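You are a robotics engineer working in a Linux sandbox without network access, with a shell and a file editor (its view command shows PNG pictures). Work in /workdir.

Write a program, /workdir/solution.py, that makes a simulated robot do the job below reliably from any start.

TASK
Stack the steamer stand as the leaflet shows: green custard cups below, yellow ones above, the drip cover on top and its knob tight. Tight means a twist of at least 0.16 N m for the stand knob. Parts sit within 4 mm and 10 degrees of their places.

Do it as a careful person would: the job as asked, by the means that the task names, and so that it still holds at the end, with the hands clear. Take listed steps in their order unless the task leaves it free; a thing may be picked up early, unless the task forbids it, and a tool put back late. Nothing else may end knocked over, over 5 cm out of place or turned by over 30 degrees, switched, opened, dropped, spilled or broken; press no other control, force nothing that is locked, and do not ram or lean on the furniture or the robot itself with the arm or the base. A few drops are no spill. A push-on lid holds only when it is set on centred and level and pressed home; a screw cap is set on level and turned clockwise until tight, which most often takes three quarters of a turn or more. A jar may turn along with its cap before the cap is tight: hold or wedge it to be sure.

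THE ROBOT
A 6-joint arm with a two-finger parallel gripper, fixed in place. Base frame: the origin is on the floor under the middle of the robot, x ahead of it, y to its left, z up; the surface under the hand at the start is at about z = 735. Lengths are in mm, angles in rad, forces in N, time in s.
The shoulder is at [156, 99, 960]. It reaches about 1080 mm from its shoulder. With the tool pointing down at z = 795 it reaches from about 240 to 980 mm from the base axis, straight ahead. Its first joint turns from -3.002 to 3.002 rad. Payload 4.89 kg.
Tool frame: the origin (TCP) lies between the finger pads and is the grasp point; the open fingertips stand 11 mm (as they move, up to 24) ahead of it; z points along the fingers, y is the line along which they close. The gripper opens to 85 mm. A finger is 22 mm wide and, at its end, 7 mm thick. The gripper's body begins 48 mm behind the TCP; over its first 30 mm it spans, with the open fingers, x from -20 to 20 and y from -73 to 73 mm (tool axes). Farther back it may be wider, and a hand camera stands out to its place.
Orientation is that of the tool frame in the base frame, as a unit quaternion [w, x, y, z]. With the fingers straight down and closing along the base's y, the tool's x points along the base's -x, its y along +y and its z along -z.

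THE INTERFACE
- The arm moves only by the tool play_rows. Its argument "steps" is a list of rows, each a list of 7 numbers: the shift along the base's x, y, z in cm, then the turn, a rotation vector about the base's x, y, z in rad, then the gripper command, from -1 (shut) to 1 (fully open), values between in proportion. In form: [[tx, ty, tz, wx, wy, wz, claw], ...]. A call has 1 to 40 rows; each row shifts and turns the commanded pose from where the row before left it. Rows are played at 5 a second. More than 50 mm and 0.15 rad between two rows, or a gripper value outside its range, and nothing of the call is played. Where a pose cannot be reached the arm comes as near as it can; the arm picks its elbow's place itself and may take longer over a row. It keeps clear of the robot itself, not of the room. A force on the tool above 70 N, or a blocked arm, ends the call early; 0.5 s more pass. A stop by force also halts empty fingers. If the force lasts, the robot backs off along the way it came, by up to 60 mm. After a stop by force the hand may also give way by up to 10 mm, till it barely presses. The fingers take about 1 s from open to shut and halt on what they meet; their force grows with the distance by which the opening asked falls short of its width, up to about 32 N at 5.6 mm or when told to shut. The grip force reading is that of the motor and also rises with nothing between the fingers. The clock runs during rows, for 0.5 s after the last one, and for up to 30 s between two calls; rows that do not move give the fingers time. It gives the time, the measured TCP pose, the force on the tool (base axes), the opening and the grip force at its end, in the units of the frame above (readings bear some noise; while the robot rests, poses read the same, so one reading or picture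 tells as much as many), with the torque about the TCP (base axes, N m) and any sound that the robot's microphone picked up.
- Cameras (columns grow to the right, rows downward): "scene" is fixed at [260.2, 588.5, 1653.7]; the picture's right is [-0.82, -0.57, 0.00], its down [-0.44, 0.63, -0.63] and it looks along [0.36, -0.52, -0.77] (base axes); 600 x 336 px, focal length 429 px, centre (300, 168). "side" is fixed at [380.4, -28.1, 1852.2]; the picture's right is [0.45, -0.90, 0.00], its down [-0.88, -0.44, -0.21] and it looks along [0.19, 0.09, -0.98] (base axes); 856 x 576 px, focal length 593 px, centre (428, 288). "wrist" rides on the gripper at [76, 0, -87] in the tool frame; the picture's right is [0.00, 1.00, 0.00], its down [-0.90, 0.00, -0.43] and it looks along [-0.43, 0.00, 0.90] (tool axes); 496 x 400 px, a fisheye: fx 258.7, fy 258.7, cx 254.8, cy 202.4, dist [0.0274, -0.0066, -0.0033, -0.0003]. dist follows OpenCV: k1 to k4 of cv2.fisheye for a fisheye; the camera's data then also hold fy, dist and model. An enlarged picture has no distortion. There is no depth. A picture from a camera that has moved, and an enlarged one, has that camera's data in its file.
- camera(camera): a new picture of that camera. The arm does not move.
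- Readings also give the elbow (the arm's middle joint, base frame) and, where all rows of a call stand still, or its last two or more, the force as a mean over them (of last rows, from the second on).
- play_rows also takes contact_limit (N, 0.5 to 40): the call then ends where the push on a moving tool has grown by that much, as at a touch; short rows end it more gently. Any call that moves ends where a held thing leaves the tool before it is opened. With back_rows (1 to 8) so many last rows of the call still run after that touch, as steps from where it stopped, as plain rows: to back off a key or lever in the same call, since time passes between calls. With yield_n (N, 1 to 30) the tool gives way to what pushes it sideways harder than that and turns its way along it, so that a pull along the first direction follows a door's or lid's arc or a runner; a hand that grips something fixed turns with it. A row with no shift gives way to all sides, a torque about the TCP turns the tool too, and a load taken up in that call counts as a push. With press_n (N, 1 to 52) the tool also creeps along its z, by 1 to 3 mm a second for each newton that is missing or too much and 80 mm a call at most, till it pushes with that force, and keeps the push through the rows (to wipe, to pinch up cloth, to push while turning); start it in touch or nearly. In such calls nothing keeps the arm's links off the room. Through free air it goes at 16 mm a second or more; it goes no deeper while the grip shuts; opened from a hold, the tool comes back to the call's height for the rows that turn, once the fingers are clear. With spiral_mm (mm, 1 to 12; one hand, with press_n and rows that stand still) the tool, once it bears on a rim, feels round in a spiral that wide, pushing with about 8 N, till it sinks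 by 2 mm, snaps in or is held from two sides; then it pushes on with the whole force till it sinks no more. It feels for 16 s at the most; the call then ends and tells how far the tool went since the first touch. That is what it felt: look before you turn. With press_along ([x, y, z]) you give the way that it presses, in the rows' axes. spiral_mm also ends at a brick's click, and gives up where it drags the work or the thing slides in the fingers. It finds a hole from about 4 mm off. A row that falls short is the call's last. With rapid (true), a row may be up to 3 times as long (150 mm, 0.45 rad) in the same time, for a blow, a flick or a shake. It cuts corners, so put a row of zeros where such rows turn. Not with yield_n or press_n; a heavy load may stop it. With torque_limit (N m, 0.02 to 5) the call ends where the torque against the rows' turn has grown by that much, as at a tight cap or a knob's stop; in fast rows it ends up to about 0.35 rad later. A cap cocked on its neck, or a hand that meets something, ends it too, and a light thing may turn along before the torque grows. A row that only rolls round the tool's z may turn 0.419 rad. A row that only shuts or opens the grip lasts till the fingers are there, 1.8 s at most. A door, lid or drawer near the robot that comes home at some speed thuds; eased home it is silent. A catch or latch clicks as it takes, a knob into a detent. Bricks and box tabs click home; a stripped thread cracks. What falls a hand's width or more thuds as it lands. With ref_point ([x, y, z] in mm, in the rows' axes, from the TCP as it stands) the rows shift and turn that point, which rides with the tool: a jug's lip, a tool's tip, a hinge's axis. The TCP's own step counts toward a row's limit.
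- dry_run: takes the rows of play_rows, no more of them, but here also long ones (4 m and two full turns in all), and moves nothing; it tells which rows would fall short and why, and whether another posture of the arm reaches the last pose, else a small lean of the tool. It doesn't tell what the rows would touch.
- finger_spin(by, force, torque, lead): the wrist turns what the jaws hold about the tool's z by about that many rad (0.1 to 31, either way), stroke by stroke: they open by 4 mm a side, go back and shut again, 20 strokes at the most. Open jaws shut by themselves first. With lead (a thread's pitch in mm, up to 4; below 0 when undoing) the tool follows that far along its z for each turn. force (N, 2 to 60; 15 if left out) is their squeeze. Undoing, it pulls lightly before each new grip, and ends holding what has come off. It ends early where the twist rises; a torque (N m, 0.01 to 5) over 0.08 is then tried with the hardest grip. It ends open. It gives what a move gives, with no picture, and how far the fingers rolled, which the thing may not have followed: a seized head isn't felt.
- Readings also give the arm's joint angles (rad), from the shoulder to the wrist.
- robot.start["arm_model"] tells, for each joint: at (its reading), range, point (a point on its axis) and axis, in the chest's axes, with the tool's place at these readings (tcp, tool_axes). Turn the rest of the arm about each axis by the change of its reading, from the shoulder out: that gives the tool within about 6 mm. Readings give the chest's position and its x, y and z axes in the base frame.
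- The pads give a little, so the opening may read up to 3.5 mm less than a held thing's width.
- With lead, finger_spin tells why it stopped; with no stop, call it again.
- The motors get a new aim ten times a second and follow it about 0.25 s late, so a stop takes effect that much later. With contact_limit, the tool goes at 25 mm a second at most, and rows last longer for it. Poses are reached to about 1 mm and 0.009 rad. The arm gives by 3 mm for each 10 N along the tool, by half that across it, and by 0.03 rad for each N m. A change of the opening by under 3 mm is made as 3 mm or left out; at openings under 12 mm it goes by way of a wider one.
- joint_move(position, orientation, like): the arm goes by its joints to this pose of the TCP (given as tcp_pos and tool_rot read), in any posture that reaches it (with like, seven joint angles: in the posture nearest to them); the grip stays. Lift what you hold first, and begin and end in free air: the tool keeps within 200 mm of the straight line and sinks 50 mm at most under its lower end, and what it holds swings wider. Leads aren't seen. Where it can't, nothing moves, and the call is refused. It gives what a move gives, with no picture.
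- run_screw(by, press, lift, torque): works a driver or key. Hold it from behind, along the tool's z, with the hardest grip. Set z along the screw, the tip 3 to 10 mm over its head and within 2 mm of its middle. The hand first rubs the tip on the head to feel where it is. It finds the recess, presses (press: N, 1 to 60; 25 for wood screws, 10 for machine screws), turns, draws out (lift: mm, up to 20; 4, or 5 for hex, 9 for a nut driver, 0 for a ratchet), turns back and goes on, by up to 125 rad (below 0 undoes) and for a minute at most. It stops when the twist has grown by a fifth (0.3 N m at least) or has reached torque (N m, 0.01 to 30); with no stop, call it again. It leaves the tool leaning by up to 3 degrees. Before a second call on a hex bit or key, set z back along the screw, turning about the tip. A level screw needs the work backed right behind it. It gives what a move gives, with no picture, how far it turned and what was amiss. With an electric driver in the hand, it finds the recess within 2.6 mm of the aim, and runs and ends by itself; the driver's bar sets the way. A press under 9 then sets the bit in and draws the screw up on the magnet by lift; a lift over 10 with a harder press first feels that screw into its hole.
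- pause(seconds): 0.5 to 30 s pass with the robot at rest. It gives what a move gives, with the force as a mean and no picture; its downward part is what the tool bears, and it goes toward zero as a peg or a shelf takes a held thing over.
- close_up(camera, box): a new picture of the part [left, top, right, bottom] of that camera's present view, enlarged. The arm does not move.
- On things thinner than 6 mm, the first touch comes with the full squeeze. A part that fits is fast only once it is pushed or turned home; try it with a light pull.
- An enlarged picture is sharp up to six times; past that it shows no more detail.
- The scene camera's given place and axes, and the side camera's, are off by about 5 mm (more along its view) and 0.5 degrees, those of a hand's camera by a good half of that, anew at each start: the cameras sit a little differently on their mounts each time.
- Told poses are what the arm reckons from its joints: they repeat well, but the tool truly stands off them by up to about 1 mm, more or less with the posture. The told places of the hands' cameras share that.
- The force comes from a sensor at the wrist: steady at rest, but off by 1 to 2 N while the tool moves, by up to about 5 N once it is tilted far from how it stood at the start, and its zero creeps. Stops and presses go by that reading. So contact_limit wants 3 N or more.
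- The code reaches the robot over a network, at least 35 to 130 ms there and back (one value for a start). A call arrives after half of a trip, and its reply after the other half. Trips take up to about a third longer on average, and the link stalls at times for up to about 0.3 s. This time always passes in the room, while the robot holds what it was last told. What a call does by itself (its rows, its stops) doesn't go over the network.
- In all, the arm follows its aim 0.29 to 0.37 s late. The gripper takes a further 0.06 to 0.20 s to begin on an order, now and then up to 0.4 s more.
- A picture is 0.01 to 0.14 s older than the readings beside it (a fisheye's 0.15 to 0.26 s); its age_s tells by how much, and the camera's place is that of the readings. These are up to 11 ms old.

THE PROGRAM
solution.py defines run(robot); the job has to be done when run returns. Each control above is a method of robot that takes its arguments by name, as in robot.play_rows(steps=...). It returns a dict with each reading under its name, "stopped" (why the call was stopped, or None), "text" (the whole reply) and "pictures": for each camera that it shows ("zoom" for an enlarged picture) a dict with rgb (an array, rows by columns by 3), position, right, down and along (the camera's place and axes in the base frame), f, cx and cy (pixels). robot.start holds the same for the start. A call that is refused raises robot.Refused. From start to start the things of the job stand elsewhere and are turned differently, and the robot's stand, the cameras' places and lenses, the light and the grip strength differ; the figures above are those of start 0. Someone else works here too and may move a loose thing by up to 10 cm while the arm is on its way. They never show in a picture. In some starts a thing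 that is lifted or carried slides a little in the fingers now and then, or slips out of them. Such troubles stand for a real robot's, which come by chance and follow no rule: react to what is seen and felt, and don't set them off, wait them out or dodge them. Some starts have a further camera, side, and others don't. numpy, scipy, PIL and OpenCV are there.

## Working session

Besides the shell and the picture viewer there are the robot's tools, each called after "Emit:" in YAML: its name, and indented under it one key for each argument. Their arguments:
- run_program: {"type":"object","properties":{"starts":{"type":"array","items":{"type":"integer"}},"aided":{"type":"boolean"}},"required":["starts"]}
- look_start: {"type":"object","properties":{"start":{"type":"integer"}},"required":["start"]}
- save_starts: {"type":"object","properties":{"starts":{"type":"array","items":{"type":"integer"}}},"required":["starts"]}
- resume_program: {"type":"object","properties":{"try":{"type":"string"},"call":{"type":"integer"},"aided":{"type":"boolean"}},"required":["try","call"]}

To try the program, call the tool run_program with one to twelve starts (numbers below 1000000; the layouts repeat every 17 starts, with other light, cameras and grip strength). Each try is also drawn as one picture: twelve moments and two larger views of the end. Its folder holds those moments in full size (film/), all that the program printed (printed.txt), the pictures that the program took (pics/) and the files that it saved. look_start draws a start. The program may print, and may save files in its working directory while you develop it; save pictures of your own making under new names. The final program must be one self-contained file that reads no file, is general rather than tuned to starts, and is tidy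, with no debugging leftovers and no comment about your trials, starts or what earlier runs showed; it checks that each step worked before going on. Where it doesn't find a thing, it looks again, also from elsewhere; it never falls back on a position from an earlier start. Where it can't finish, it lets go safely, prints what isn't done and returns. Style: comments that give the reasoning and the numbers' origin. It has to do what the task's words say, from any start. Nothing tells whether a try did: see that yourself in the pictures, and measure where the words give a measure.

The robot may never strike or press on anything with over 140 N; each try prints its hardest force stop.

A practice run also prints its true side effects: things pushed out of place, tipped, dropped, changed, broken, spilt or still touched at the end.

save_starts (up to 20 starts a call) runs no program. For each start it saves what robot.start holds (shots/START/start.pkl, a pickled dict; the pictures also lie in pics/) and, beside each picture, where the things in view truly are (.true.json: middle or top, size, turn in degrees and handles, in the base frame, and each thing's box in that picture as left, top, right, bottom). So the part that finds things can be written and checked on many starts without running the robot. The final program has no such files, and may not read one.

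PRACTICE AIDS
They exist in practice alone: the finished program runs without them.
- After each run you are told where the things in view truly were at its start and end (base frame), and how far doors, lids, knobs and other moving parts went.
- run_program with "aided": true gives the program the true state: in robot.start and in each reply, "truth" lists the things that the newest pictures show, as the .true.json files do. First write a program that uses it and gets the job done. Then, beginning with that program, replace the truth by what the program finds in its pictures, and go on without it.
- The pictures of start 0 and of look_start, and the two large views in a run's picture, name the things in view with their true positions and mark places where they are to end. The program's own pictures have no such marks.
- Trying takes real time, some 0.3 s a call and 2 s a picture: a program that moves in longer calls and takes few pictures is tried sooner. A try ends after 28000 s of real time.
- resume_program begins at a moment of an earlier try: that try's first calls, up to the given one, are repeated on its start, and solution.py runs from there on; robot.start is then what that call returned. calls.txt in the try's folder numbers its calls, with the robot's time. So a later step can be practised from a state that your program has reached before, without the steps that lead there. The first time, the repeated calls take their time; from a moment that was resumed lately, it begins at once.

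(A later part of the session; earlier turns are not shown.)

```bash
cd /workdir && cat src/a_parts.py src/c_arm.py
```

```text
"""Stack the steamer stand in the order of its leaflet and screw the knob tight.

The hand camera does the seeing. Wide pictures tell where the parts lie; in enlarged
ones a part's known outline is fitted to the edges, which gives its pose to a few tenths
of a millimetre. A part is measured on the table just before it is gripped, in the fingers
just before it is set, and on the stand afterwards.

Lengths are in mm and angles in rad. A pose is a 4 x 4 matrix in the base frame; a part's
own frame lies in the middle of its underside, with z up.
"""
from contextlib import suppress
from dataclasses import dataclass
from itertools import product

import cv2
import numpy as np
from scipy.ndimage import gaussian_filter1d, map_coordinates
from scipy.optimize import least_squares
from scipy.spatial.transform import Rotation


# ---------------------------------------------------------------------------- the parts
# All sizes of parts were measured in calibrated close-ups.

@dataclass(frozen=True)
class Kind:
    name: str
    colour: str
    solids: tuple       # convex pieces, each as (radius, height) rings from the bottom up
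    width: float = 0.0  # between the pads
    tips: float = 0.0   # height of the fingertips over the underside, when it is gripped

    @property
    def waist(self):
        """Height of the middle of its topmost piece, which is the one that is gripped."""
        return np.mean([z for r, z in self.solids[-1] if r > 0.49 * self.width])

    @property
    def radius(self):
        return max(r for solid in self.solids for r, _ in solid)

    @property
    def height(self):
        return max(z for solid in self.solids for _, z in solid)


def tube(length):
    return (((10.3, 0), (11, 0.7), (11, length - 0.7), (10.3, length)),)


CUP_SOLIDS = (((18, 0), (20, 2), (20, 14)), ((23.5, 14), (24, 14.5), (24, 28.8), (23, 30)))
SHORT = Kind("short spacer", "black", tube(20), 22, 4)
LONG = Kind("long spacer", "red", tube(30), 22, 10)
GREEN = Kind("green cup", "green", CUP_SOLIDS, 48, 16.5)   # tips stay over the shoulder
YELLOW = Kind("yellow cup", "yellow", CUP_SOLIDS, 48, 16.5)
KNOB = Kind("knob", "black", (((10, 0), (10, 14)), ((15.3, 13.7), (15.3, 25.2), (8, 29))), 31, 11)
TIER = Kind("cup tier", "steel", (((80, 0), (80, 3)), ((12, 3), (12, 18))), 24, 5)
COVER = Kind("drip cover", "steel",
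             (((80, 0), (80, 2.5), (50, 10), (13, 14)), ((13, 14), (13, 30))), 26, 16)
FOOT = Kind("foot", "steel", (((71.2, 0), (71.2, 9), (10, 14)),))
POST = Kind("post", "post", (((5.7, 14), (5.7, 134), (3, 150.5)),))
CUPS = (GREEN, YELLOW)
DISCS = (TIER, COVER, FOOT)
LOOK_ALIKE = {GREEN: YELLOW, YELLOW: GREEN, SHORT: KNOB, KNOB: SHORT}  # from afar

POST_HALF = 4.0       # the post is square, and so is a tier's bore, with 0.3 mm of play a side
SHOULDER = 134.0      # here the square ends and the round, threaded stub begins
POST_TOP = 150.5
HOLE_CIRCLE = 50.0    # the cups' holes lie on the diagonals of the square
HOLE_RADIUS = 20.9
CUP_SHOULDER = 14.0

# The leaflet's steps, each with the height of the part's underside over the table: the sum
# of what lies below it. Cups hang by their shoulder; the cover's rim hangs below its hub.
# The knob is first set on the start of its thread, and then screwed down onto the cover.
STEPS = ([(SHORT, 14), (TIER, 34)] + [(GREEN, 23)] * 4 + [(LONG, 52), (TIER, 82)]
         + [(YELLOW, 71)] * 4 + [(SHORT, 100), (COVER, 109), (KNOB, 145)])
KNOB_SEAT = 139.0

# The leaflet is an A3 board that leans back on a prop.
LEAFLET_HALF, LEAFLET_HEIGHT, LEAFLET_DEPTH, LEAFLET_LEAN = 212.0, 275.0, 165.0, 0.49


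# ---------------------------------------------------------------------------- geometry

def pose_of(position=(0, 0, 0), turn=(0, 0, 0)):
    pose = np.eye(4)
    pose[:3, :3] = Rotation.from_rotvec(turn).as_matrix()
    pose[:3, 3] = position
    return pose


def upright(xy, z, yaw=0.0):
    return pose_of((xy[0], xy[1], z), (0, 0, yaw))


def hand_pose(xy, z, yaw, lean=0.0):
    """Fingers down, closing across the heading `yaw` and leaning toward it; the camera trails."""
    return upright(xy, z, yaw) @ pose_of(turn=(0, np.pi - lean, 0))


def raised(pose, by):
    return pose_of((0, 0, by)) @ pose


def backed(pose, by):
    return pose @ pose_of((0, 0, -by))


def turn_between(a, b):
    return Rotation.from_matrix(b[:3, :3] @ a[:3, :3].T).as_rotvec()


def apply(pose, points):
    return np.asarray(points, float) @ pose[:3, :3].T + pose[:3, 3]


def inverse(pose):
    return np.linalg.inv(pose)


def wrap(angle, period=2 * np.pi):
    return (angle + period / 2) % period - period / 2


def heading(angle):
    return np.array([np.cos(angle), np.sin(angle)])


def yaw_of(pose):
    """Turn about the vertical, read from the y axis: a hand leans about that axis only."""
    return np.arctan2(-pose[0, 1], pose[1, 1])


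def lean_of(hand):
    return np.arctan2(hand[:2, 2] @ heading(yaw_of(hand)), -hand[2, 2])


def tilt_of(part):
    return np.arccos(np.clip(part[2, 2], -1, 1))


def apart(a, b):
    return float(np.hypot(a[0] - b[0], a[1] - b[1]))


def ring(radius, z, count, centre=(0, 0)):
    """Points of a level circle, anticlockwise."""
    a = np.arange(count) * 2 * np.pi / count
    return np.c_[centre[0] + radius * np.cos(a), centre[1] + radius * np.sin(a), np.full(count, z)]


def solid_points(solid, count=48):
    return np.vstack([ring(r, z, count) for r, z in solid])


def part_points(kind):
    """Points all over a part, also across a disc's underside."""
    rings = [circle for solid in kind.solids for circle in solid]
    rings += [(r, 0) for r in np.arange(kind.solids[0][0][0], 0, -14)]
    return np.vstack([ring(r, z, 16 + int(r / 2)) for r, z in rings])


def middle_of(kind, pose):
    return apply(pose, (0, 0, kind.height / 2))


def bottom_of(kind, pose):
    return apply(pose, part_points(kind))[:, 2].min()


def rested(kind, pose, xy, z):
    """The shift that brings a part's middle over xy and its lowest point to the height z."""
    return pose_of((*(xy[:2] - middle_of(kind, pose)[:2]), z - bottom_of(kind, pose)))


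def box_points(low, high, pitch):
    """A lattice over the faces of a box."""
    axes = [np.linspace(a, b, 2 + int(abs(b - a) / pitch)) for a, b in zip(low, high)]
    points = np.array(list(product(*axes)))
    return points[((points == low) | (points == high)).any(1)]


# ---------------------------------------------------------------------------- the hand's shape

FINGER_HALF = 11.5
PALM = 48.0  # the gripper's body begins so far behind the TCP
WIDE = 82.0  # and from here on it is wide enough to meet the post from a cup's hole (by touch)


def tips_ahead(opening):
    """How far the fingertips stand ahead of the TCP; measured by touching the table."""
    return float(np.interp(opening, [22, 32, 48, 60, 85], [24.2, 23.3, 21.3, 18.5, 10.7]))


def finger_boxes(opening):
    """Boxes (low corner, high corner; tool frame) round the pads, fingers, links and palm."""
    half, tip = opening / 2, tips_ahead(opening)
    left = [((-FINGER_HALF, half, tip - 38), (FINGER_HALF, half + 8, tip)),
            ((-8, half + 7, tip - 45), (8, half + 16, tip - 8)),
            ((-19.5, half - 1, tip - 62), (19.5, half + 24, tip - 40)),
            ((-20, 13, -80), (20, min(73, half + 52), tip - 52))]
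    right = [((a[0], -b[1], a[2]), (b[0], -a[1], b[2])) for a, b in left]
    return left + right + [((-20, -40, -80), (20, 40, -PALM))]


def hand_points(opening):
    """Points all over the hand. The fixed cameras show what lies behind the palm:
    a round body, the camera, its bracket and a plug."""
    boxes = finger_boxes(opening) + [((58, -18, -112), (98, 18, -70)),
                                     ((35, -15, -150), (80, 15, -100)),
                                     ((-62, -20, -150), (-35, 20, -WIDE))]
    return np.vstack([box_points(low, high, 9) for low, high in boxes]
                     + [ring(45, z, 24) for z in np.arange(-WIDE, -200, -12)])


# ---------------------------------------------------------------------------- the arm

class Trouble(Exception):
    """Something didn't go as planned; the step begins anew, with a fresh look."""


class Arm:
    """Moves the hand, and tells which poses it can reach."""

    ROW_TURN = 0.14   # a row may turn by 0.15 rad,
    ROW_ROLL = 0.4    # or by 0.419 about the tool's own axis
    TWIST = 2.8       # the last joint ends at 2.96 rad

    def __init__(self, robot):
        self.robot, self.reading, self.claw = robot, robot.start, 1.0
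        model = robot.start["arm_model"]
        chest = pose_of(robot.start["chest position"])
        chest[:3, :3] = np.transpose(robot.start["chest axes"])
        real = np.any(model["axis"], axis=1)  # one of the seven joints only fills a gap
        self.points = apply(chest, model["point"])[real]
        self.axes = (np.array(model["axis"]) @ chest[:3, :3].T)[real]
        self.at, self.limits = np.array(model["at"])[real], np.array(model["range"])[real]
        self.home = self.pose
        self.centre = self.points[0, :2]
        self.sidestep = (self.points[5] - self.points[0]) @ self.axes[1]

    @property
    def pose(self):
        w, x, y, z = self.reading["tool_rot"]
        return pose_of(self.reading["tcp_pos"], Rotation.from_quat([x, y, z, w]).as_rotvec())

    @property
    def opening(self):
        return self.reading["opening"]

    def azimuth(self, xy):
        return np.arctan2(xy[1] - self.centre[1], xy[0] - self.centre[0])

    def bearing(self, xy):
        """The first joint's angle with the hand at xy, which lies beside the arm's plane."""
        return self.azimuth(xy) - np.arcsin(self.sidestep / max(apart(xy, self.centre), 200))

    def to_polar(self, pose):
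        """(radius, azimuth, z, twist of the wrist, lean). Straight lines between such
        coordinates keep clear of the robot's body and of the ends of the last joint."""
        xy = pose[:2, 3]
        return np.array([apart(xy, self.centre), self.azimuth(xy), pose[2, 3],
                         wrap(yaw_of(pose) - self.bearing(xy)), lean_of(pose)])

    def from_polar(self, radius, azimuth, z, twist, lean=0.0):
        xy = self.centre + radius * heading(azimuth)
        return hand_pose(xy, z, self.bearing(xy) + twist, lean)

    def forward(self, angles):
        pose, points, axes = np.eye(4), [], []
        for point, axis, angle in zip(self.points, self.axes, angles - self.at):
            points.append(apply(pose, point))
            axes.append(pose[:3, :3] @ axis)
            pose = pose @ pose_of(point, axis * angle) @ pose_of(-point)
        return pose @ self.home, np.array(points), np.array(axes)

    def at_ease(self, angles):
        """An elbow that is nearly straight follows badly. The other bounds are those at which,
        as dry_run tells, the shoulder, the upper arm or the wrist meets the robot's body."""
        back = np.interp(angles[0], (0.2, 0.5, 1.2, 1.7), (-0.55, -0.29, -0.27, -0.1))
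        return ((abs(angles - self.limits.mean(1)) < np.ptp(self.limits, axis=1) / 2 - 0.05).all()
                and angles[0] > -1.75 and angles[1] > back and 0.3 < angles[2] < 2.75
                and abs(angles[5]) < self.TWIST + 0.08)

    def links(self, pose):
        """Points along the arm from the elbow on, or None if the pose is out of easy reach."""
        angles = self.at.copy()
        angles[0], angles[5] = self.bearing(pose[:2, 3]), -self.to_polar(pose)[3]
        for _ in range(15):
            reached, points, axes = self.forward(angles)
            miss = np.r_[pose[:3, 3] - reached[:3, 3], 300 * turn_between(reached, pose)]
            if np.linalg.norm(miss) < 1:
                if not self.at_ease(angles):
                    return None
                wrist = points[5] - axes[5] * ((points[5] - points[4]) @ axes[5])
                chain = [points[2], points[3], points[4], wrist, points[5]]
                return np.vstack([np.linspace(a, b, 9) for a, b in zip(chain, chain[1:])])
            slopes = np.c_[np.cross(axes, reached[:3, 3] - points), 300 * axes].T
            step = np.linalg.solve(slopes.T @ slopes + 10 * np.eye(6), slopes.T @ miss)
            angles += step / max(1, abs(step).max() / 0.5)
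        return None

    def play(self, rows, **limits):
        """Play rows of shift (mm) and turn; tells whether they ran to their end."""
        steps = [[*map(float, np.divide(row, (10, 10, 10, 1, 1, 1))), self.claw] for row in rows]
        for first in range(0, len(steps), 40):
            self.reading = self.robot.play_rows(steps=steps[first:first + 40], **limits)
            if self.reading["stopped"] or "out of reach" in self.reading["text"]:
                return False
        return True

    def rows_to(self, poses, stride):
        """Rows begin at the measured pose, so that no error piles up."""
        rows, last = [], self.pose
        for pose in poses:
            shift, turn = pose[:3, 3] - last[:3, 3], turn_between(last, pose)
            count = int(np.ceil(max(np.linalg.norm(shift) / stride,
                                    np.linalg.norm(turn) / self.ROW_TURN, 1e-9)))
            rows += [np.r_[shift, turn] / count] * count
            last = pose
        return rows

    def move(self, *poses, stride=40.0):
        """Through free air. The last rows stand still: the arm lags, and a picture is old."""
        if not self.play(self.rows_to(poses, stride) + [np.zeros(6)] * 3):
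            raise Trouble(f"a move fell short ({self.reading['stopped'] or 'out of reach'})")

    def feel(self, pose, limit=5.0, stride=3.0):
        """Slowly toward a pose, until something pushes back; tells whether it got there."""
        return self.play(self.rows_to([pose], stride), contact_limit=limit)

    def roll(self, twist, **limits):
        """Turn the plumb hand to this twist of the wrist; a lower one is clockwise from above."""
        angle = twist - self.to_polar(self.pose)[3]
        count = int(abs(angle) / self.ROW_ROLL) + 1
        return self.play([np.r_[0, 0, 0, -self.pose[:3, 2] * angle / count]] * count, **limits)

    def grip(self, width):
        self.claw = float(np.clip(width / 42.5 - 1, -1, 1))
        self.play([np.zeros(6)] * 2)


class Eye:
    """The hand camera."""

    def __init__(self, arm):
        self.arm = arm
        self.lens = arm.robot.start["pictures"]["wrist"]
        self.told = inverse(arm.pose) @ camera_pose(self.lens)
        self.mount = np.eye(4)  # how it truly sits, against its told pose
        self.gains = white_balance(self.lens["rgb"])

    def view(self, picture):
        told = camera_pose(picture)
        view = View(picture, told @ self.mount, self.gains, told @ inverse(self.told))
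        view.hide_hand(self.arm.opening)
        return view

    def wide(self):
        return self.view(self.arm.robot.camera(camera="wrist")["pictures"]["wrist"])

    def close_up(self, points, margin):
        """An enlarged picture of these points, with `margin` mm round them."""
        pose = self.arm.pose @ self.told @ self.mount
        pixels = project(self.lens, pose, points)
        scale = self.lens["f"] / np.linalg.norm(points - pose[:3, 3], axis=1).min()
        size = np.array(self.lens["rgb"].shape[1::-1])
        # A box of 84 pixels is six times enlarged; a smaller one would show no more.
        half = int(np.clip(np.ptp(pixels, axis=0).max() / 2 + margin * scale, 42, size[1] / 2))
        u, v = ((pixels.min(0) + pixels.max(0)) / 2).clip(half, size - half).astype(int).tolist()
        reply = self.arm.robot.close_up(camera="wrist", box=[u - half, v - half, u + half, v + half])
        return self.view(reply["pictures"]["zoom"])
```

```bash
cd /workdir && cat src/d_world.py && sed -n 1,330p src/e_job.py
```

```text
# ---------------------------------------------------------------------------- the table

class World:
    """What is known to be where."""

    PITCH = 6.0  # mm to a cell of the table's map

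    def __init__(self):
        self.table = 735.0   # as the task gives it, until the fingers have touched it
        self.loose = []
        self.newest = None   # the last wide picture
        self.leaflet = None
        self.stand = None    # pose of the foot, turned as the post is
        self.stack = []      # (kind, pose on the stand) of what has been set
        self.doubt = 0.0     # how far the stand may be from there
        self.xs = self.ys = np.arange(-1300, 1300, self.PITCH)
        self.wood = np.zeros((len(self.ys), len(self.xs)), bool)
        self.seen = self.wood.copy()

    def on_stand(self):
        if self.stand is None:
            return []
        return [(kind, self.stand @ pose)
                for kind, pose in [(FOOT, np.eye(4)), (POST, np.eye(4))] + self.stack]

    def take_in(self, view):
        """Bring the map and the list of loose parts up to date with a wide picture."""
        for kind, pose in self.on_stand():
            view.hide_part(kind, pose, 3)
        coarse = view.plan(self.xs, self.ys, self.table)
        self.wood |= coarse["wood"]
        self.seen |= coarse["seen"]
        found, (xs, ys, plan) = find_parts(view, self.table)
        eye = view.pose[:3, 3]
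        for old in list(self.loose):
            place = np.hypot(*np.meshgrid(xs - old.xy[0], ys - old.xy[1])) < old.kind.radius + 8
            steep = apart(old.xy, eye) < 1.2 * (eye[2] - self.table)  # else steel mirrors wood
            if steep and plan["wood" if old.kind in DISCS else "ground"][place].mean() > 0.93:
                self.loose.remove(old)
        self.newest = view
        for new in found:
            new.seen = view
            twins = [old for old in self.loose if (old.kind in DISCS) == (new.kind in DISCS)
                     and apart(old.xy, new.xy) < 0.8 * (old.kind.radius + new.kind.radius) + 4]
            for old in twins:
                if old.sure and new.kind in (old.kind, LOOK_ALIKE.get(old.kind)):
                    new.kind, new.sure = old.kind, True
                elif {old.kind, new.kind} == set(CUPS):
                    old.kind = new.kind = GREEN  # glare bleaches green to yellow, not the reverse
                new.failures, old.seen = max(new.failures, old.failures), view
            if all(new.slant < max(old.slant, 0.9) or apart(old.xy, new.xy) > 15 for old in twins):
                self.loose = [old for old in self.loose if old not in twins] + [new]

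    def gaps(self, points, but=None):
        """Distance of each point from all that stands on the table; parts count as cylinders."""
        things = [(kind, pose, self.doubt) for kind, pose in self.on_stand()]
        things += [(part.kind, upright(part.xy, self.table), 0)
                   for part in self.loose if part is not but]
        gaps = np.full(len(points), 200.0)
        for kind, pose, doubt in things:
            beside = np.hypot(*(points[:, :2] - pose[:2, 3]).T) - doubt
            if beside.min() < kind.radius + 100:
                for radius, top in (circle for solid in kind.solids for circle in solid[1:]):
                    out, over = beside - radius, points[:, 2] - pose[2, 3] - top
                    gaps = np.minimum(gaps, np.hypot(out.clip(0), over.clip(0)))
        if self.leaflet is not None:
            x, y, z = apply(inverse(self.leaflet), points).T
            before = z * np.sin(LEAFLET_LEAN) - y * np.cos(LEAFLET_LEAN)
            gaps = np.minimum(gaps, np.max([abs(x) - LEAFLET_HALF, before, y - LEAFLET_DEPTH,
                                            z - LEAFLET_HEIGHT], axis=0) - 4)  # its place is rough
        return gaps

    def free_spots(self, kind, arm):
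        """Bare places for a part, within easy reach: roomy and near ones first."""
        x, y = np.meshgrid(self.xs, self.ys)
        bare = self.wood.copy()
        for xy, radius in ([(part.xy, part.kind.radius) for part in self.loose]
                           + [(self.stand[:2, 3], TIER.radius + 40 + self.doubt)]):
            bare &= np.hypot(x - xy[0], y - xy[1]) > radius
        room = cv2.distanceTransform(np.uint8(bare), cv2.DIST_L2, 5) * self.PITCH - kind.radius
        radius, here = np.hypot(x - arm.centre[0], y - arm.centre[1]), arm.pose[:2, 3]
        score = np.minimum(room, 45) - 0.05 * np.hypot(x - here[0], y - here[1])
        score[(radius < 380) | (radius > 800) | (room < 8)] = -np.inf
        while np.isfinite(score.max()):
            xy = np.array([x.flat[score.argmax()], y.flat[score.argmax()]])
            score[np.hypot(x - xy[0], y - xy[1]) < 40] = -np.inf
            yield xy


# ---------------------------------------------------------------------------- the job

SQUEEZE = 8.0   # asking this much under a part's width gives the full grip, about 32 N
SLACK = 14.0    # and this much over it lets the fingers pass beside the part
HOVER = 55.0    # fingertips this high over the table clear every loose part by 25 mm
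OVER_POST = POST_TOP + 20       # height of a held part's underside over the stand
OVER_STAND = OVER_POST + 35     # and that of the empty hand
OVER_ALL = LEAFLET_HEIGHT + 65
PUSHED = 110.0  # someone else may move a thing by 100 mm
SWING = 2.65    # the wrist turns from so far on one side to so far on the other, to screw
LEANS = (-0.9, 0.7)  # beyond these, the plug or the camera comes within 18 mm of the table
RIGHTING = 1.39      # leaves a lying part 10 degrees from upright; 31 would tip the knob back
TIGHT = 0.25    # N m: the 0.16 that are asked, and room for the sensor's noise and drift


class Job:
    def __init__(self, robot):
        self.arm, self.world = Arm(robot), World()
        self.eye = Eye(self.arm)
        self.troubles = (Trouble, robot.Refused)
        self.held = None   # (kind, pose in the tool frame)
        self.aim = None    # the pose on the stand where that part is to end
        self.deck = None   # (kind, pose) of the stand's topmost disc, as last measured
        scene = robot.start["pictures"]["scene"]
        along = np.array(scene["along"])
        self.ahead = self.arm.azimuth(
            scene["position"] + along * (self.world.table - scene["position"][2]) / along[2])

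    # ------------------------------------------------------------------------ getting about

    def body(self, opening=None):
        """Points of the hand and of what it holds, in the tool frame."""
        points = hand_points(self.arm.opening if opening is None else opening)
        if self.held:
            points = np.vstack([points, apply(self.held[1], part_points(self.held[0]))])
        return points

    def gap(self, pose, body, but=None):
        """Room between the robot and all else at a pose of the hand; -inf if out of reach."""
        links = self.arm.links(pose)
        if links is None:
            return -np.inf
        thickness = 58  # of the forearm and the wrist's housings, from their axes
        return min(self.world.gaps(apply(pose, body), but).min(),
                   self.world.gaps(links).min() - thickness,
                   links[:, 2].min() - self.world.table - thickness)

    def route(self, goal, widest, height):
        """A way to the goal that swings round within a radius, at a height or over it; or None."""
        arm, world, body = self.arm, self.world, self.body()
        ends = np.array([arm.to_polar(pose) for pose in (arm.pose, arm.pose, goal, goal)])
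        ends[1:3, 0], ends[1:3, 2] = ends[1:3, 0].clip(400, widest), height
        places = [ends[0]]
        for a, b in zip(ends, ends[1:]):  # checked every 28 mm and every 0.2 rad
            count = (abs(b - a) / (28, min(0.2, 28 / max(a[0], b[0])), 40, 0.2, 0.2)).max()
            places += list(np.linspace(a, b, 1 + int(np.ceil(count - 0.01)))[1:])
        poses = [arm.from_polar(*place) for place in places]
        # Where it gets tight, the hand goes over the stand's height: early, and on a ramp.
        top = max([world.table + POST_TOP] + [pose[2, 3] + kind.height
                                              for kind, pose in world.on_stand()]) + 20
        needs = np.array([top - (body @ pose[2, :3]).min() if -np.inf < self.gap(pose, body) < 18
                          else 0 for pose in poses])
        steps = abs(np.subtract.outer(*[np.arange(len(poses))] * 2))
        needs = (needs - 30 * (steps - 1).clip(0)).max(1)
        poses = [raised(pose, max(0, need - pose[2, 3])) for pose, need in zip(poses, needs)]
        gaps = np.array([self.gap(pose, body) for pose in poses])
        leaving = np.logical_and.accumulate(np.isinf(gaps)) & np.isinf(self.gap(arm.pose, body))
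        return poses + [goal] if (gaps[~leaving] > 3).all() else None

    def travel(self, goal):
        """A load goes gently and low, where it has the shortest fall; the empty hand goes high."""
        height = (min if self.held else max)(self.arm.pose[2, 3], goal[2, 3])
        for widest, least in ((np.inf, 0), (800, 0), (720, 0), (620, 0), (620, OVER_ALL)):
            poses = self.route(goal, widest, max(height, self.world.table + least))
            if poses:
                return self.arm.move(*poses, stride=20 if self.held else 45)
        raise Trouble("there is no free way")

    def pose_for(self, xy, z, yaw):
        """The hand's pose, at this yaw, that has the held part upright, z over the table."""
        tool = inverse(self.held[1])
        return upright(xy, self.world.table + z, yaw - yaw_of(tool)) @ tool

    def over(self, xy, yaw):
        """The hand's pose over a place on the stand, clear of the post."""
        if self.held:
            return self.pose_for(xy, OVER_POST, yaw)
        return hand_pose(xy, self.world.table + OVER_STAND, yaw)

    # ------------------------------------------------------------------------ looking round

    def survey(self, shift=0.0):
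        """Wide pictures from over the leaflet's height, round where the scene camera aims."""
        near = [(500, a, 0.0) for a in (-0.6, 0, 0.6)]
        far = [(700, a, 0.3) for a in (0.72, 0.24, -0.24, -0.72)]
        side = 1 if self.arm.azimuth(self.arm.pose[:2, 3]) < self.ahead else -1
        for radius, angle, lean in near + far:
            self.travel(self.arm.from_polar(radius + 100 * shift, self.ahead + side * (angle + shift),
                                            self.world.table + OVER_ALL, 0.2, lean))
            self.world.take_in(self.eye.wide())
        if self.world.stand is not None:  # it hides what has rolled up to it
            for angle in self.arm.azimuth(self.post) + shift + np.array([0.8, 2.4, -2.4, -0.8]):
                self.world.take_in(self.view_of(self.post + 110 * heading(angle)))

    def view_of(self, xy):
        """A wide picture from over a place, or from as near to it as the hand safely gets."""
        arm = self.arm
        choices = [(height, short, 0.2, short / 600 - 0.05)
                   for height, short in product((OVER_STAND, OVER_ALL), (30, 90, 150, 210, 270))]
        if self.world.stand is not None and 60 < apart(xy, self.post) < 150:  # not past the stand
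            twist = self.twist_toward_post(xy).clip(-SWING, SWING)
            choices[:0] = [(OVER_STAND, short, twist, 0) for short in (0, 60, 120)]
        for height, short, twist, lean in choices:
            pose = arm.from_polar(max(apart(xy, arm.centre) - short, 390), arm.azimuth(xy),
                                  self.world.table + height, twist, lean)
            if self.gap(pose, self.body()) > 25:
                self.travel(pose)
                return self.eye.wide()
        raise Trouble("there is no place to look from")

    def find(self, kind):
        """A loose part of this kind that has just been seen from close by.

        If none is where it was, the table is surveyed anew, from other places each time;
        then those that look alike and haven't been seen in a close-up come into question."""
        world = self.world
        for shift in (None, 0.0, 0.3, -0.3):
            known = [part for part in world.loose if part.kind is kind]
            if shift is not None:
                self.survey(shift)
                known = ([part for part in world.loose if part.kind is kind]
                         or [p for p in world.loose if p.kind is LOOK_ALIKE.get(kind) and not p.sure])
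            here = self.arm.pose[:2, 3]
            for part in sorted(known, key=lambda p: (p.failures, apart(p.xy, here))):
                world.take_in(self.view_of(part.xy))
                fresh = [p for p in world.loose if p.kind is part.kind and p.seen is world.newest
                         and p.failures <= part.failures and apart(p.xy, part.xy) < PUSHED]
                if fresh:
                    return min(fresh, key=lambda p: apart(p.xy, part.xy))
        raise Trouble(f"no {kind.name} is in sight")

    # ------------------------------------------------------------------------ getting ready

    def map_table(self):
        world = self.world
        self.survey()
        world.leaflet = find_leaflet(world.xs, world.ys, world.wood, world.seen, world.table)
        foot = self.find(FOOT)
        world.loose.remove(foot)
        world.stand = upright(foot.xy, world.table)
        self.deck = (FOOT, world.stand)

    def touch_table(self):
        arm, world = self.arm, self.world
        arm.grip(22)
        for xy in world.free_spots(GREEN, arm):
            above = hand_pose(xy, world.table + HOVER + tips_ahead(22), arm.azimuth(xy))
            if min(self.gap(pose, self.body()) for pose in (above, raised(above, -HOVER))) < 15:
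                continue
            self.travel(above)
            touched = not arm.feel(raised(above, -HOVER - 20), limit=4, stride=2.5)
            height = arm.pose[2, 3] - tips_ahead(arm.opening)
            arm.move(above)
            if touched and abs(height - world.table) < 12:  # else a part lay there
                world.table = world.stand[2, 3] = height
                return arm.grip(85)
        raise Trouble("the table isn't where it should be")

    def calibrate(self):
        """Measure how the camera sits, on a tier seen with three turns and from two heights."""
        arm, world = self.arm, self.world
        part = self.find(TIER)
        part.failures += 1
        tier, shots = upright(part.xy, world.table, part.yaw), []
        for height, twist in ((205, -2.1), (205, 0), (205, 2.1), (110, 1.0), (110, 0), (110, -1.0)):
            pose = hand_pose(part.xy, world.table + height, arm.bearing(part.xy) + twist)
            if len(shots) < 4 and self.gap(pose, self.body()) > 20:
                self.travel(pose)
                view = self.eye.close_up(apply(tier, part_points(TIER)), 18)
                fit = fit_pose(view, TIER, tier, (8, 8, 4, 0.01, 0.01, 0.1), 14)
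                if fit.good(0.7):
                    shots.append((view, fit))
        if len(shots) >= 3:
            mount, error = solve_mount(shots, world.table)
            if error < 0.35:  # sound pictures agree to 0.2 mm
                self.eye.mount, part.failures = self.eye.mount @ mount, 0
                return
        raise Trouble("the pictures of the tier don't agree")

    # ------------------------------------------------------------------------ the stand

    @property
    def post(self):
        return self.world.stand[:2, 3]

    def twist_toward_post(self, xy):
        """The wrist's twist that, with the hand at xy, has the camera outside."""
        return wrap(np.arctan2(*(self.post - xy[:2])[::-1]) - self.arm.bearing(xy))

    def stand_view(self, kind, pose, margin):
        """A close-up of a part on the stand; what rises above it, or is held, is hidden."""
        view = self.eye.close_up(apply(pose, part_points(kind)), margin)
        for other, place in self.world.on_stand():
            above = other not in DISCS and place[2, 3] + other.height > pose[2, 3] + 10
            if kind is not KNOB and (other is POST or kind in DISCS and above):
                view.hide_part(other, place, 2)
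        if self.held:
            view.hide_part(self.held[0], view.tool @ self.held[1], 4)
        return view

    def fit_deck(self, kind, pose):
        tilt = 0.002 if kind is FOOT else 0.04  # the others rock on the post
        return fit_pose(self.stand_view(kind, pose, 14), kind, pose,
                        (4, 4, 1, tilt, tilt, 0.06 * (kind is TIER)), 8)

    def take_deck(self, kind, pose):
        """The post stands in the hub of the topmost disc."""
        self.deck, hub = (kind, pose), apply(pose, (0, 0, 9))
        play = 1.2 if kind is COVER else 0  # of its round bore on the post
        if apart(hub, self.post) > play:
            self.world.stand = upright(hub, self.world.table, yaw_of(self.world.stand))

    def lose_stand(self):
        self.world.doubt = PUSHED
        raise Trouble("the stand isn't where it was")

    def locate_stand(self):
        fit = self.fit_deck(*self.deck)
        if not fit.good():
            self.lose_stand()
        self.take_deck(self.deck[0], fit.pose)

    def find_stand(self):
        """Look for the stand round its last place, by its topmost disc's rim, and measure it."""
        world, (kind, old) = self.world, self.deck
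        xs, ys, plan = plan_under(self.view_of(self.post), old[2, 3] + kind.solids[0][1][1])
        x, y = np.meshgrid(xs - old[0, 3], ys - old[1, 3])
        score = rim_score(plan, kind.radius) * (np.hypot(x, y) < PUSHED + 20)
        if score.max() > 0.2:  # cups hide much of a rim
            shift = pose_of((x.flat[score.argmax()], y.flat[score.argmax()], 0))
            world.stand, self.deck = shift @ world.stand, (kind, shift @ old)
        world.doubt = 0.0
        self.travel(self.over(self.post, self.arm.azimuth(self.post)))
        self.locate_stand()
        if kind is FOOT:  # from then on, the first tier tells the square post's turn
            view = self.eye.close_up(apply(world.stand, ring(6, SHOULDER - 8, 8)), 4)
            fit = fit_post(view, world.stand)
            if not fit.good(0.6):
                raise Trouble("the post's faces can't be made out")
            world.stand = upright(self.post, world.table, yaw_of(fit.pose))

    def glance_at_stand(self):
        """A held disc hides what lies below it: see from beside the stand that it hasn't moved."""
        arm, body = self.arm, self.body()
        poses = [self.over(self.post, arm.bearing(self.post) + twist) @ pose_of((-90, 150 * side, 0))
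                 for twist, side in product(np.arange(-2.4, 2.5, 0.4), (-1, 1))]
        poses.sort(key=lambda pose: apart(pose[:2, 3], arm.pose[:2, 3])
                   + 100 * abs(arm.to_polar(pose)[3] - 0.2))
        self.travel(next((p for p in poses if self.gap(p, body) > 20), poses[0]))
        fit = self.fit_deck(*self.deck)
        if not fit.good() or apart(fit.pose[:2, 3], self.deck[1][:2, 3]) > 2.5:
            self.lose_stand()

    # ------------------------------------------------------------------------ picking up

    def standing_grasps(self, kind, pose):
        """Each as (cost, pose of the fingertips, lean for setting the part down again).
        The hand leans only for a part beyond its plumb reach, or right beside the stand."""
        xy = pose[:2, 3]
        for lean, twist in product((0, 0.3, 0.45, 0.6, -0.3, -0.6), 0.2 + np.arange(-11, 11) * 0.26):
            z = pose[2, 3] + kind.tips + FINGER_HALF * abs(np.sin(lean))  # no corner is too low
            yield (2 * abs(twist - 0.2) + (8 + 5 * abs(lean)) * (lean != 0),
                   hand_pose(xy, z, self.arm.bearing(xy) + twist, lean), lean)

    def fallen_grasps(self, kind, pose):
        """The same for a part that doesn't stand. The fingers close across its axis, and the
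        hand goes from one lean to the other, which turns it by RIGHTING toward upright:
        from its side it then drops onto its foot, from its head onto its side. Where there
        is no room for that, it is only carried to a better place."""
        tilt, top = tilt_of(pose), np.arctan2(pose[1, 2], pose[0, 2])
        if kind in DISCS:  # it leans on something; the fingers go along its axis
            for sense in (-1, 1):
                x, y, z = apply(pose, (0, 0, kind.tips))
                yield 0, hand_pose((x, y), z, top + np.pi * (sense < 0), -sense * tilt), 0
            return
        ways = 16 if tilt > 2.9 else 2 if kind in (SHORT, LONG) else 1  # spacers have two tops
        x, y, z = apply(pose, (0, 0, kind.waist))
        for way, sense, turn, lean in product(range(ways), (-1, 1), (min(tilt, RIGHTING), 0),
                                              np.linspace(*LEANS, 9)):
            yaw, later = top + 2 * np.pi * way / ways + np.pi * (sense < 0), lean + sense * turn
            tips = hand_pose((x, y), z, yaw, lean)
            # The fingertips reach past the axis as far as the table allows, now and later.
            points, depth = apply(inverse(tips) @ pose, part_points(kind)), 6
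            for angle in (lean, later):
                below = -apply(hand_pose((0, 0), 0, 0, angle), points)[:, 2].min()
                depth = min(depth, (below - 2.5 - FINGER_HALF * abs(np.sin(angle))) / np.cos(angle))
            if depth > 0 and LEANS[0] <= later <= LEANS[1]:
                yield 10 * (turn == 0) + abs(lean) + (6 - depth) / 2, backed(tips, -depth), later

    def plan_grasp(self, part, pose):
        """The roomiest grasp, the pose to come from, and the lean for setting the part down."""
        kind, best, choice = part.kind, -np.inf, None
        body = self.body(kind.width + SLACK)
        grasps = self.standing_grasps if tilt_of(pose) < 0.1 else self.fallen_grasps
        for cost, tips, later in sorted(grasps(kind, pose), key=lambda grasp: grasp[0]):
            if 14 - cost <= best:
                break
            grasp = backed(tips, tips_ahead(kind.width))
            way = [backed(grasp, back / np.cos(lean_of(grasp))) for back in (0, HOVER / 2, HOVER)]
            gap = min([14] + [self.gap(place, body, part) for place in way])
            if gap > 1.5 and gap - cost > best and self.arm.links(raised(way[-1], 125)) is not None:
                best, choice = gap - cost, (grasp, way[-1], later)
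        if choice is None:
            raise Trouble(f"the hand can't get at the {kind.name}")
        return choice

    def measure(self, part, rough):
        """The exact pose of a loose part, and whether it stands on the table as it should.
        This also settles its kind."""
        view = self.eye.close_up(apply(rough, part_points(part.kind)), 16)
        found = identify(view, part.kind, rough)
        if found is None:
            raise Trouble(f"the {part.kind.name} isn't as it was seen")
        part.kind, fit, stands = found
        part.xy, part.sure = middle_of(part.kind, fit.pose)[:2], True
        return fit.pose, stands

    def still_there(self, kind, pose):
```

```bash
cd /workdir && sed -n 331,640p src/e_job.py
```

```text
        view = self.eye.close_up(apply(pose, part_points(kind)), 10)
        fit = fit_pose(view, kind, pose, (3, 3, 0.7, 0, 0, 0), 5)
        pixels = view.project([pose[:3, 3], fit.pose[:3, 3]])
        return fit.good(0.35) and apart(*pixels) < 3.5 * view.pixels_per_mm(pose[:3, 3])

    def pick_up(self, kind):
        """Lift a part. Tells the lean to set it down with, or None if it's fit to be stacked."""
        arm, world = self.arm, self.world
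        part = self.find(kind)
        part.failures += 1
        rough = upright(part.xy, world.table, part.yaw)
        grasp, hover, later = self.plan_grasp(part, rough)
        arm.grip(part.kind.width + SLACK)
        self.travel(hover)
        pose, stands = self.measure(part, rough)
        if part.kind is not kind:
            part.failures = 0
            raise Trouble(f"that is a {part.kind.name}, not a {kind.name}")
        if stands:
            grasp, hover = (pose_of(pose[:3, 3] - rough[:3, 3]) @ place for place in (grasp, hover))
        else:
            grasp, hover, later = self.plan_grasp(part, pose)
            self.travel(hover)
        arm.move(backed(hover, -20))
        arm.feel(grasp, stride=5)
        if np.linalg.norm((arm.pose - grasp)[:3, 3]) > 3 or not self.still_there(kind, pose):
            arm.move(hover)
            raise Trouble(f"the {kind.name} isn't between the fingers")
        arm.grip(kind.width - SQUEEZE)
        if not self.grips(kind):
            arm.grip(kind.width + SLACK)
            arm.move(hover)
            raise Trouble(f"the fingers missed the {kind.name}")
        held = inverse(arm.pose) @ pose
        held[1, 3] -= apply(held, (0, 0, kind.waist))[1]  # the fingers have centred it
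        world.loose.remove(part)
        self.held = (kind, held)
        arm.move(raised(grasp, HOVER), stride=14)
        self.check_hold()
        return None if stands and not later else later

    def grips(self, kind):
        return abs(self.arm.opening - kind.width) < 3.5  # so much the pads may give

    def check_hold(self):
        """See that the part is still held, and how it has slid between the pads."""
        kind, held = self.held
        if not self.grips(kind):
            raise Trouble(f"the {kind.name} has slipped out")
        view = self.eye.close_up(apply(self.arm.pose @ held, part_points(kind)), 10)
        fit = fit_held(view, kind, held)
        if not fit.good(0.3):  # the fingers hide a cup's clearest edges
            raise Trouble(f"the {kind.name} sits badly in the fingers")
        seen = inverse(view.tool) @ fit.pose
        held[:3, :3], held[2, 3] = seen[:3, :3], seen[2, 3]

    def let_go(self):
        self.held = None
        self.arm.grip(self.arm.opening + SLACK)

    def set_aside(self, lean):
        """Put the held part down on a free place of the table, with the hand at this lean."""
        arm, world, (kind, held) = self.arm, self.world, self.held
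        body, self.aim = self.body(kind.width + SLACK), None
        for xy in world.free_spots(kind, arm):
            for twist in sorted(0.2 + np.arange(-5, 6) * 0.5, key=abs):
                pose = hand_pose(xy, 0, arm.bearing(xy) + twist, lean)
                pose = rested(kind, pose @ held, xy, world.table) @ pose
                above, away = raised(pose, HOVER), backed(pose, HOVER / np.cos(lean))
                if all(self.gap(place, body) > 6 for place in (pose, above, away)):
                    self.travel(above)
                    arm.move(raised(pose, 20))
                    arm.feel(raised(pose, -8), limit=4)
                    world.loose.append(Part(kind, xy, yaw_of(pose @ held), sure=True))
                    self.let_go()
                    return arm.move(away, stride=20)
        raise Trouble("there is no free place on the table")

    def fetch(self, kind):
        """Take a part plumb; if it is too far away or has fallen over, that is mended first."""
        for _ in range(6):
            lean = self.pick_up(kind)
            if lean is None:
                return
            self.set_aside(lean)
        raise Trouble(f"the {kind.name} doesn't stand up")

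    # ------------------------------------------------------------------------ setting

    def underside(self):
        return (self.arm.pose @ self.held[1])[2, 3] - self.world.table

    def hover_over_post(self, seat, yaw):
        """Measure the stand and the held part, and bring the part over the post's top.
        Tells the hand's yaw there: the one nearest to `yaw` at which the bore fits."""
        kind, held = self.held

        def fitting():
            if kind is not TIER:
                return yaw
            return yaw + wrap(yaw_of(self.world.stand) + yaw_of(inverse(held)) - yaw, np.pi / 2)

        yaw = fitting()
        if kind in DISCS:
            self.glance_at_stand()
        self.travel(self.over(self.post, yaw))
        if kind not in DISCS:
            self.locate_stand()
        self.aim = upright((0, 0), seat)
        self.check_hold()
        self.arm.move(self.pose_for(self.post, POST_TOP + 4, fitting()))
        return fitting()

    def thread(self, seat):
        """Put the held part over the post and lower it as far as the palm allows."""
        arm, held = self.arm, self.held[1]
        yaw = self.hover_over_post(seat, arm.azimuth(self.post))
        lowest = max(seat - 0.5, POST_TOP + 2.5 - PALM - held[2, 3])
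        # The shoulder's bevel centres the part with a little push. A square bore that is
        # turned by more than its play of 0.07 rad stays there, and other turns are tried.
        for turn in (0, 0, 0.07, -0.07, 0.14, -0.14):
            if turn:
                arm.move(self.pose_for(self.post, SHOULDER + 4, yaw + turn))
            arm.feel(self.pose_for(self.post, lowest, yaw + turn), limit=7)
            if abs(self.underside() - SHOULDER) > 7:
                break
        if self.underside() > SHOULDER - 7:
            arm.move(self.over(self.post, yaw + turn))
            self.lose_stand()
        for _ in range(3):  # it may rub on the way down
            if self.underside() > lowest + 2:
                arm.feel(self.pose_for(self.post, lowest, yaw + turn), limit=7)
        self.aim = upright((0, 0), seat, turn)
        self.let_go()
        arm.move(self.over(self.post, yaw + turn), stride=20)

    def set_cup(self, seat):
        """Hang the held cup in a free hole, with the fingers across and the camera outside."""
        arm, world, (kind, _) = self.arm, self.world, self.held

        def holes():
            return apply(self.deck[1] @ pose_of(turn=(0, 0, np.pi / 4)), ring(HOLE_CIRCLE, 3, 4))

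        twist = self.twist_toward_post
        # Where the wrist runs out, the fingers stand askew, so that hole is filled first;
        # then the one opposite, as a lopsided tier tilts on the post.
        cups = [pose[:2, 3] for other, pose in world.on_stand() if other is kind]
        index = max(range(4), key=lambda i: (min([apart(holes()[i], cup) for cup in cups] + [99]) // 30,
                                             abs(twist(holes()[i]))))
        yaw = arm.bearing(holes()[index]) + np.clip(twist(holes()[index]), -arm.TWIST, arm.TWIST)
        self.travel(self.over(holes()[index], yaw))
        self.locate_stand()
        hole = holes()[index]
        plate = hole[2] - world.table
        self.aim = inverse(world.stand) @ upright(hole, world.table + seat)
        self.check_hold()
        arm.move(self.over(hole, yaw), self.pose_for(hole, plate + 12, yaw), stride=25)
        seated = self.pose_for(hole, plate - CUP_SHOULDER, yaw)
        lowest = world.table + POST_TOP + 1.5 - WIDE
        arm.feel(raised(seated, max(0, lowest - seated[2, 3])))
        self.check_hold()
        if self.underside() > plate - 2:
            arm.move(self.over(hole, yaw))
            raise Trouble(f"the {kind.name} doesn't go into its hole")
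        self.let_go()
        arm.move(self.over(hole, yaw), stride=25)

    def start_knob(self, seat):
        """Set the knob on the stub and give it most of a turn, so that it stays there."""
        arm = self.arm
        yaw = self.hover_over_post(seat, arm.bearing(self.post) + SWING)
        touched = not arm.feel(self.pose_for(self.post, seat - 8, yaw), limit=4)
        if not touched or self.underside() > POST_TOP + 3:
            arm.move(self.over(self.post, yaw))
            self.lose_stand()
        arm.roll(-SWING, press_n=8, torque_limit=0.15)
        self.let_go()
        arm.move(self.over(self.post, yaw_of(arm.pose)))

    def sits(self, kind, within=3.5):
        """Whether a part that has been let go is seen where it was to end."""
        if kind in DISCS:
            pose = self.world.stand @ self.aim
            fit = self.fit_deck(kind, pose)
        else:
            self.locate_stand()
            pose = self.world.stand @ self.aim
            if kind in CUPS:  # it tilts with its tier
                deck = self.deck[1]
                pose = deck @ pose_of((*apply(inverse(deck), pose[:3, 3])[:2], 3 - CUP_SHOULDER))
            fit = fit_pose(self.stand_view(kind, pose, 8), kind, pose, (1, 1, 2, 0, 0, 0), 5)
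        if not fit.good(0.5) or np.linalg.norm(fit.pose[:3, 3] - pose[:3, 3]) > within:
            return False
        if kind in DISCS:
            self.take_deck(kind, fit.pose)
        return True

    def step(self, kind, seat):
        """Fetch a part and set it, unless the last attempt has left it in its place after all."""
        if self.aim is not None:
            xy = (self.world.stand @ self.aim)[:2, 3]
            self.travel(self.over(xy, self.arm.bearing(xy) + 0.8))
        if self.aim is None or not self.sits(kind):
            self.aim = None
            self.fetch(kind)
            (self.set_cup if kind in CUPS else self.start_knob if kind is KNOB else self.thread)(seat)
            if not self.sits(kind):
                raise Trouble(f"the {kind.name} isn't seen in its place")
        self.world.stack.append((kind, self.aim))
        self.aim = None

    # ------------------------------------------------------------------------ the knob

    def draw_tight(self, idle):
        """Turn on in small steps, which don't overshoot, and read the twist at rest.

        It grows by about 0.4 N m a rad. The press keeps the foot from turning along."""
        arm, twists = self.arm, [0.0]
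        for _ in range(16):
            arm.play([np.r_[0, 0, 0, 0.07 * arm.pose[:3, 2]]] + [np.zeros(6)] * 3, press_n=10)
            twists.append(arm.reading["moment"][2] - idle)
            if np.mean(twists[-2:]) > TIGHT:
                return True
        return False

    def tighten(self):
        """Screw the knob down stroke by stroke; a stroke moves it by just under 1 mm."""
        arm, world = self.arm, self.world
        yaw = arm.bearing(self.post) + SWING
        self.travel(self.over(self.post, yaw))
        self.locate_stand()
        grasp = hand_pose(self.post, world.table + KNOB_SEAT + KNOB.tips + 2 + tips_ahead(KNOB.width), yaw)
        snug = tight = False
        for _ in range(16):
            arm.grip(KNOB.width + SLACK)
            arm.roll(SWING)
            if not arm.feel(grasp, stride=5):
                raise Trouble("a finger met something beside the knob")
            idle = arm.reading["moment"][2]
            arm.grip(KNOB.width - SQUEEZE)
            if not self.grips(KNOB):
                raise Trouble("the fingers missed the knob")
            tight = snug and self.draw_tight(idle)
            if tight:
                break
            snug = not arm.roll(-SWING, press_n=8, torque_limit=0.15)
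        self.let_go()
        arm.move(self.over(self.post, yaw_of(arm.pose)))
        self.aim = upright((0, 0), KNOB_SEAT)
        if not (tight and self.sits(KNOB, within=2.5)):
            raise Trouble("the knob isn't tight on the cover")

    # ------------------------------------------------------------------------ troubles

    def empty_hand(self):
        if self.held and self.grips(self.held[0]):
            self.set_aside(lean_of(self.arm.pose))
        elif self.held or self.grips(KNOB):
            self.let_go()

    def insist(self, action, *arguments):
        """After a trouble: empty the hand, look what has changed there, and try again."""
        for attempt in range(6):
            try:
                if attempt:
                    place = self.arm.pose[:2, 3]
                    self.empty_hand()
                    if self.world.doubt:
                        self.find_stand()
                    self.world.take_in(self.view_of(place))
                return action(*arguments)
            except self.troubles as trouble:
                reason = str(trouble)
                print(f"Beginning the step anew, as {reason}.")
        raise Trouble(reason)

    def withdraw(self):
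        arm = self.arm
        with suppress(*self.troubles):
            self.empty_hand()
        with suppress(*self.troubles):
            if self.held:  # there is no way to a free place, so it is set down where it is
                start = arm.pose
                arm.feel(raised(start, -OVER_ALL), limit=4)
                self.let_go()
                arm.move(start)
            self.travel(arm.from_polar(500, arm.azimuth(arm.pose[:2, 3]),
                                       self.world.table + OVER_ALL, 0.2))


def run(robot):
    job = Job(robot)
    try:
        for action in (job.map_table, job.touch_table, job.calibrate, job.find_stand):
            job.insist(action)
        for kind, seat in STEPS:
            job.insist(job.step, kind, seat)
        job.insist(job.tighten)
        print("The stand is stacked and its knob is tight.")
    except Trouble as trouble:
        left = [f"setting the {kind.name}" for kind, _ in STEPS[len(job.world.stack):]]
        print(f"Gave up, as {trouble}. Not done:", ", ".join(left + ["tightening the knob."]))
    job.withdraw()
```

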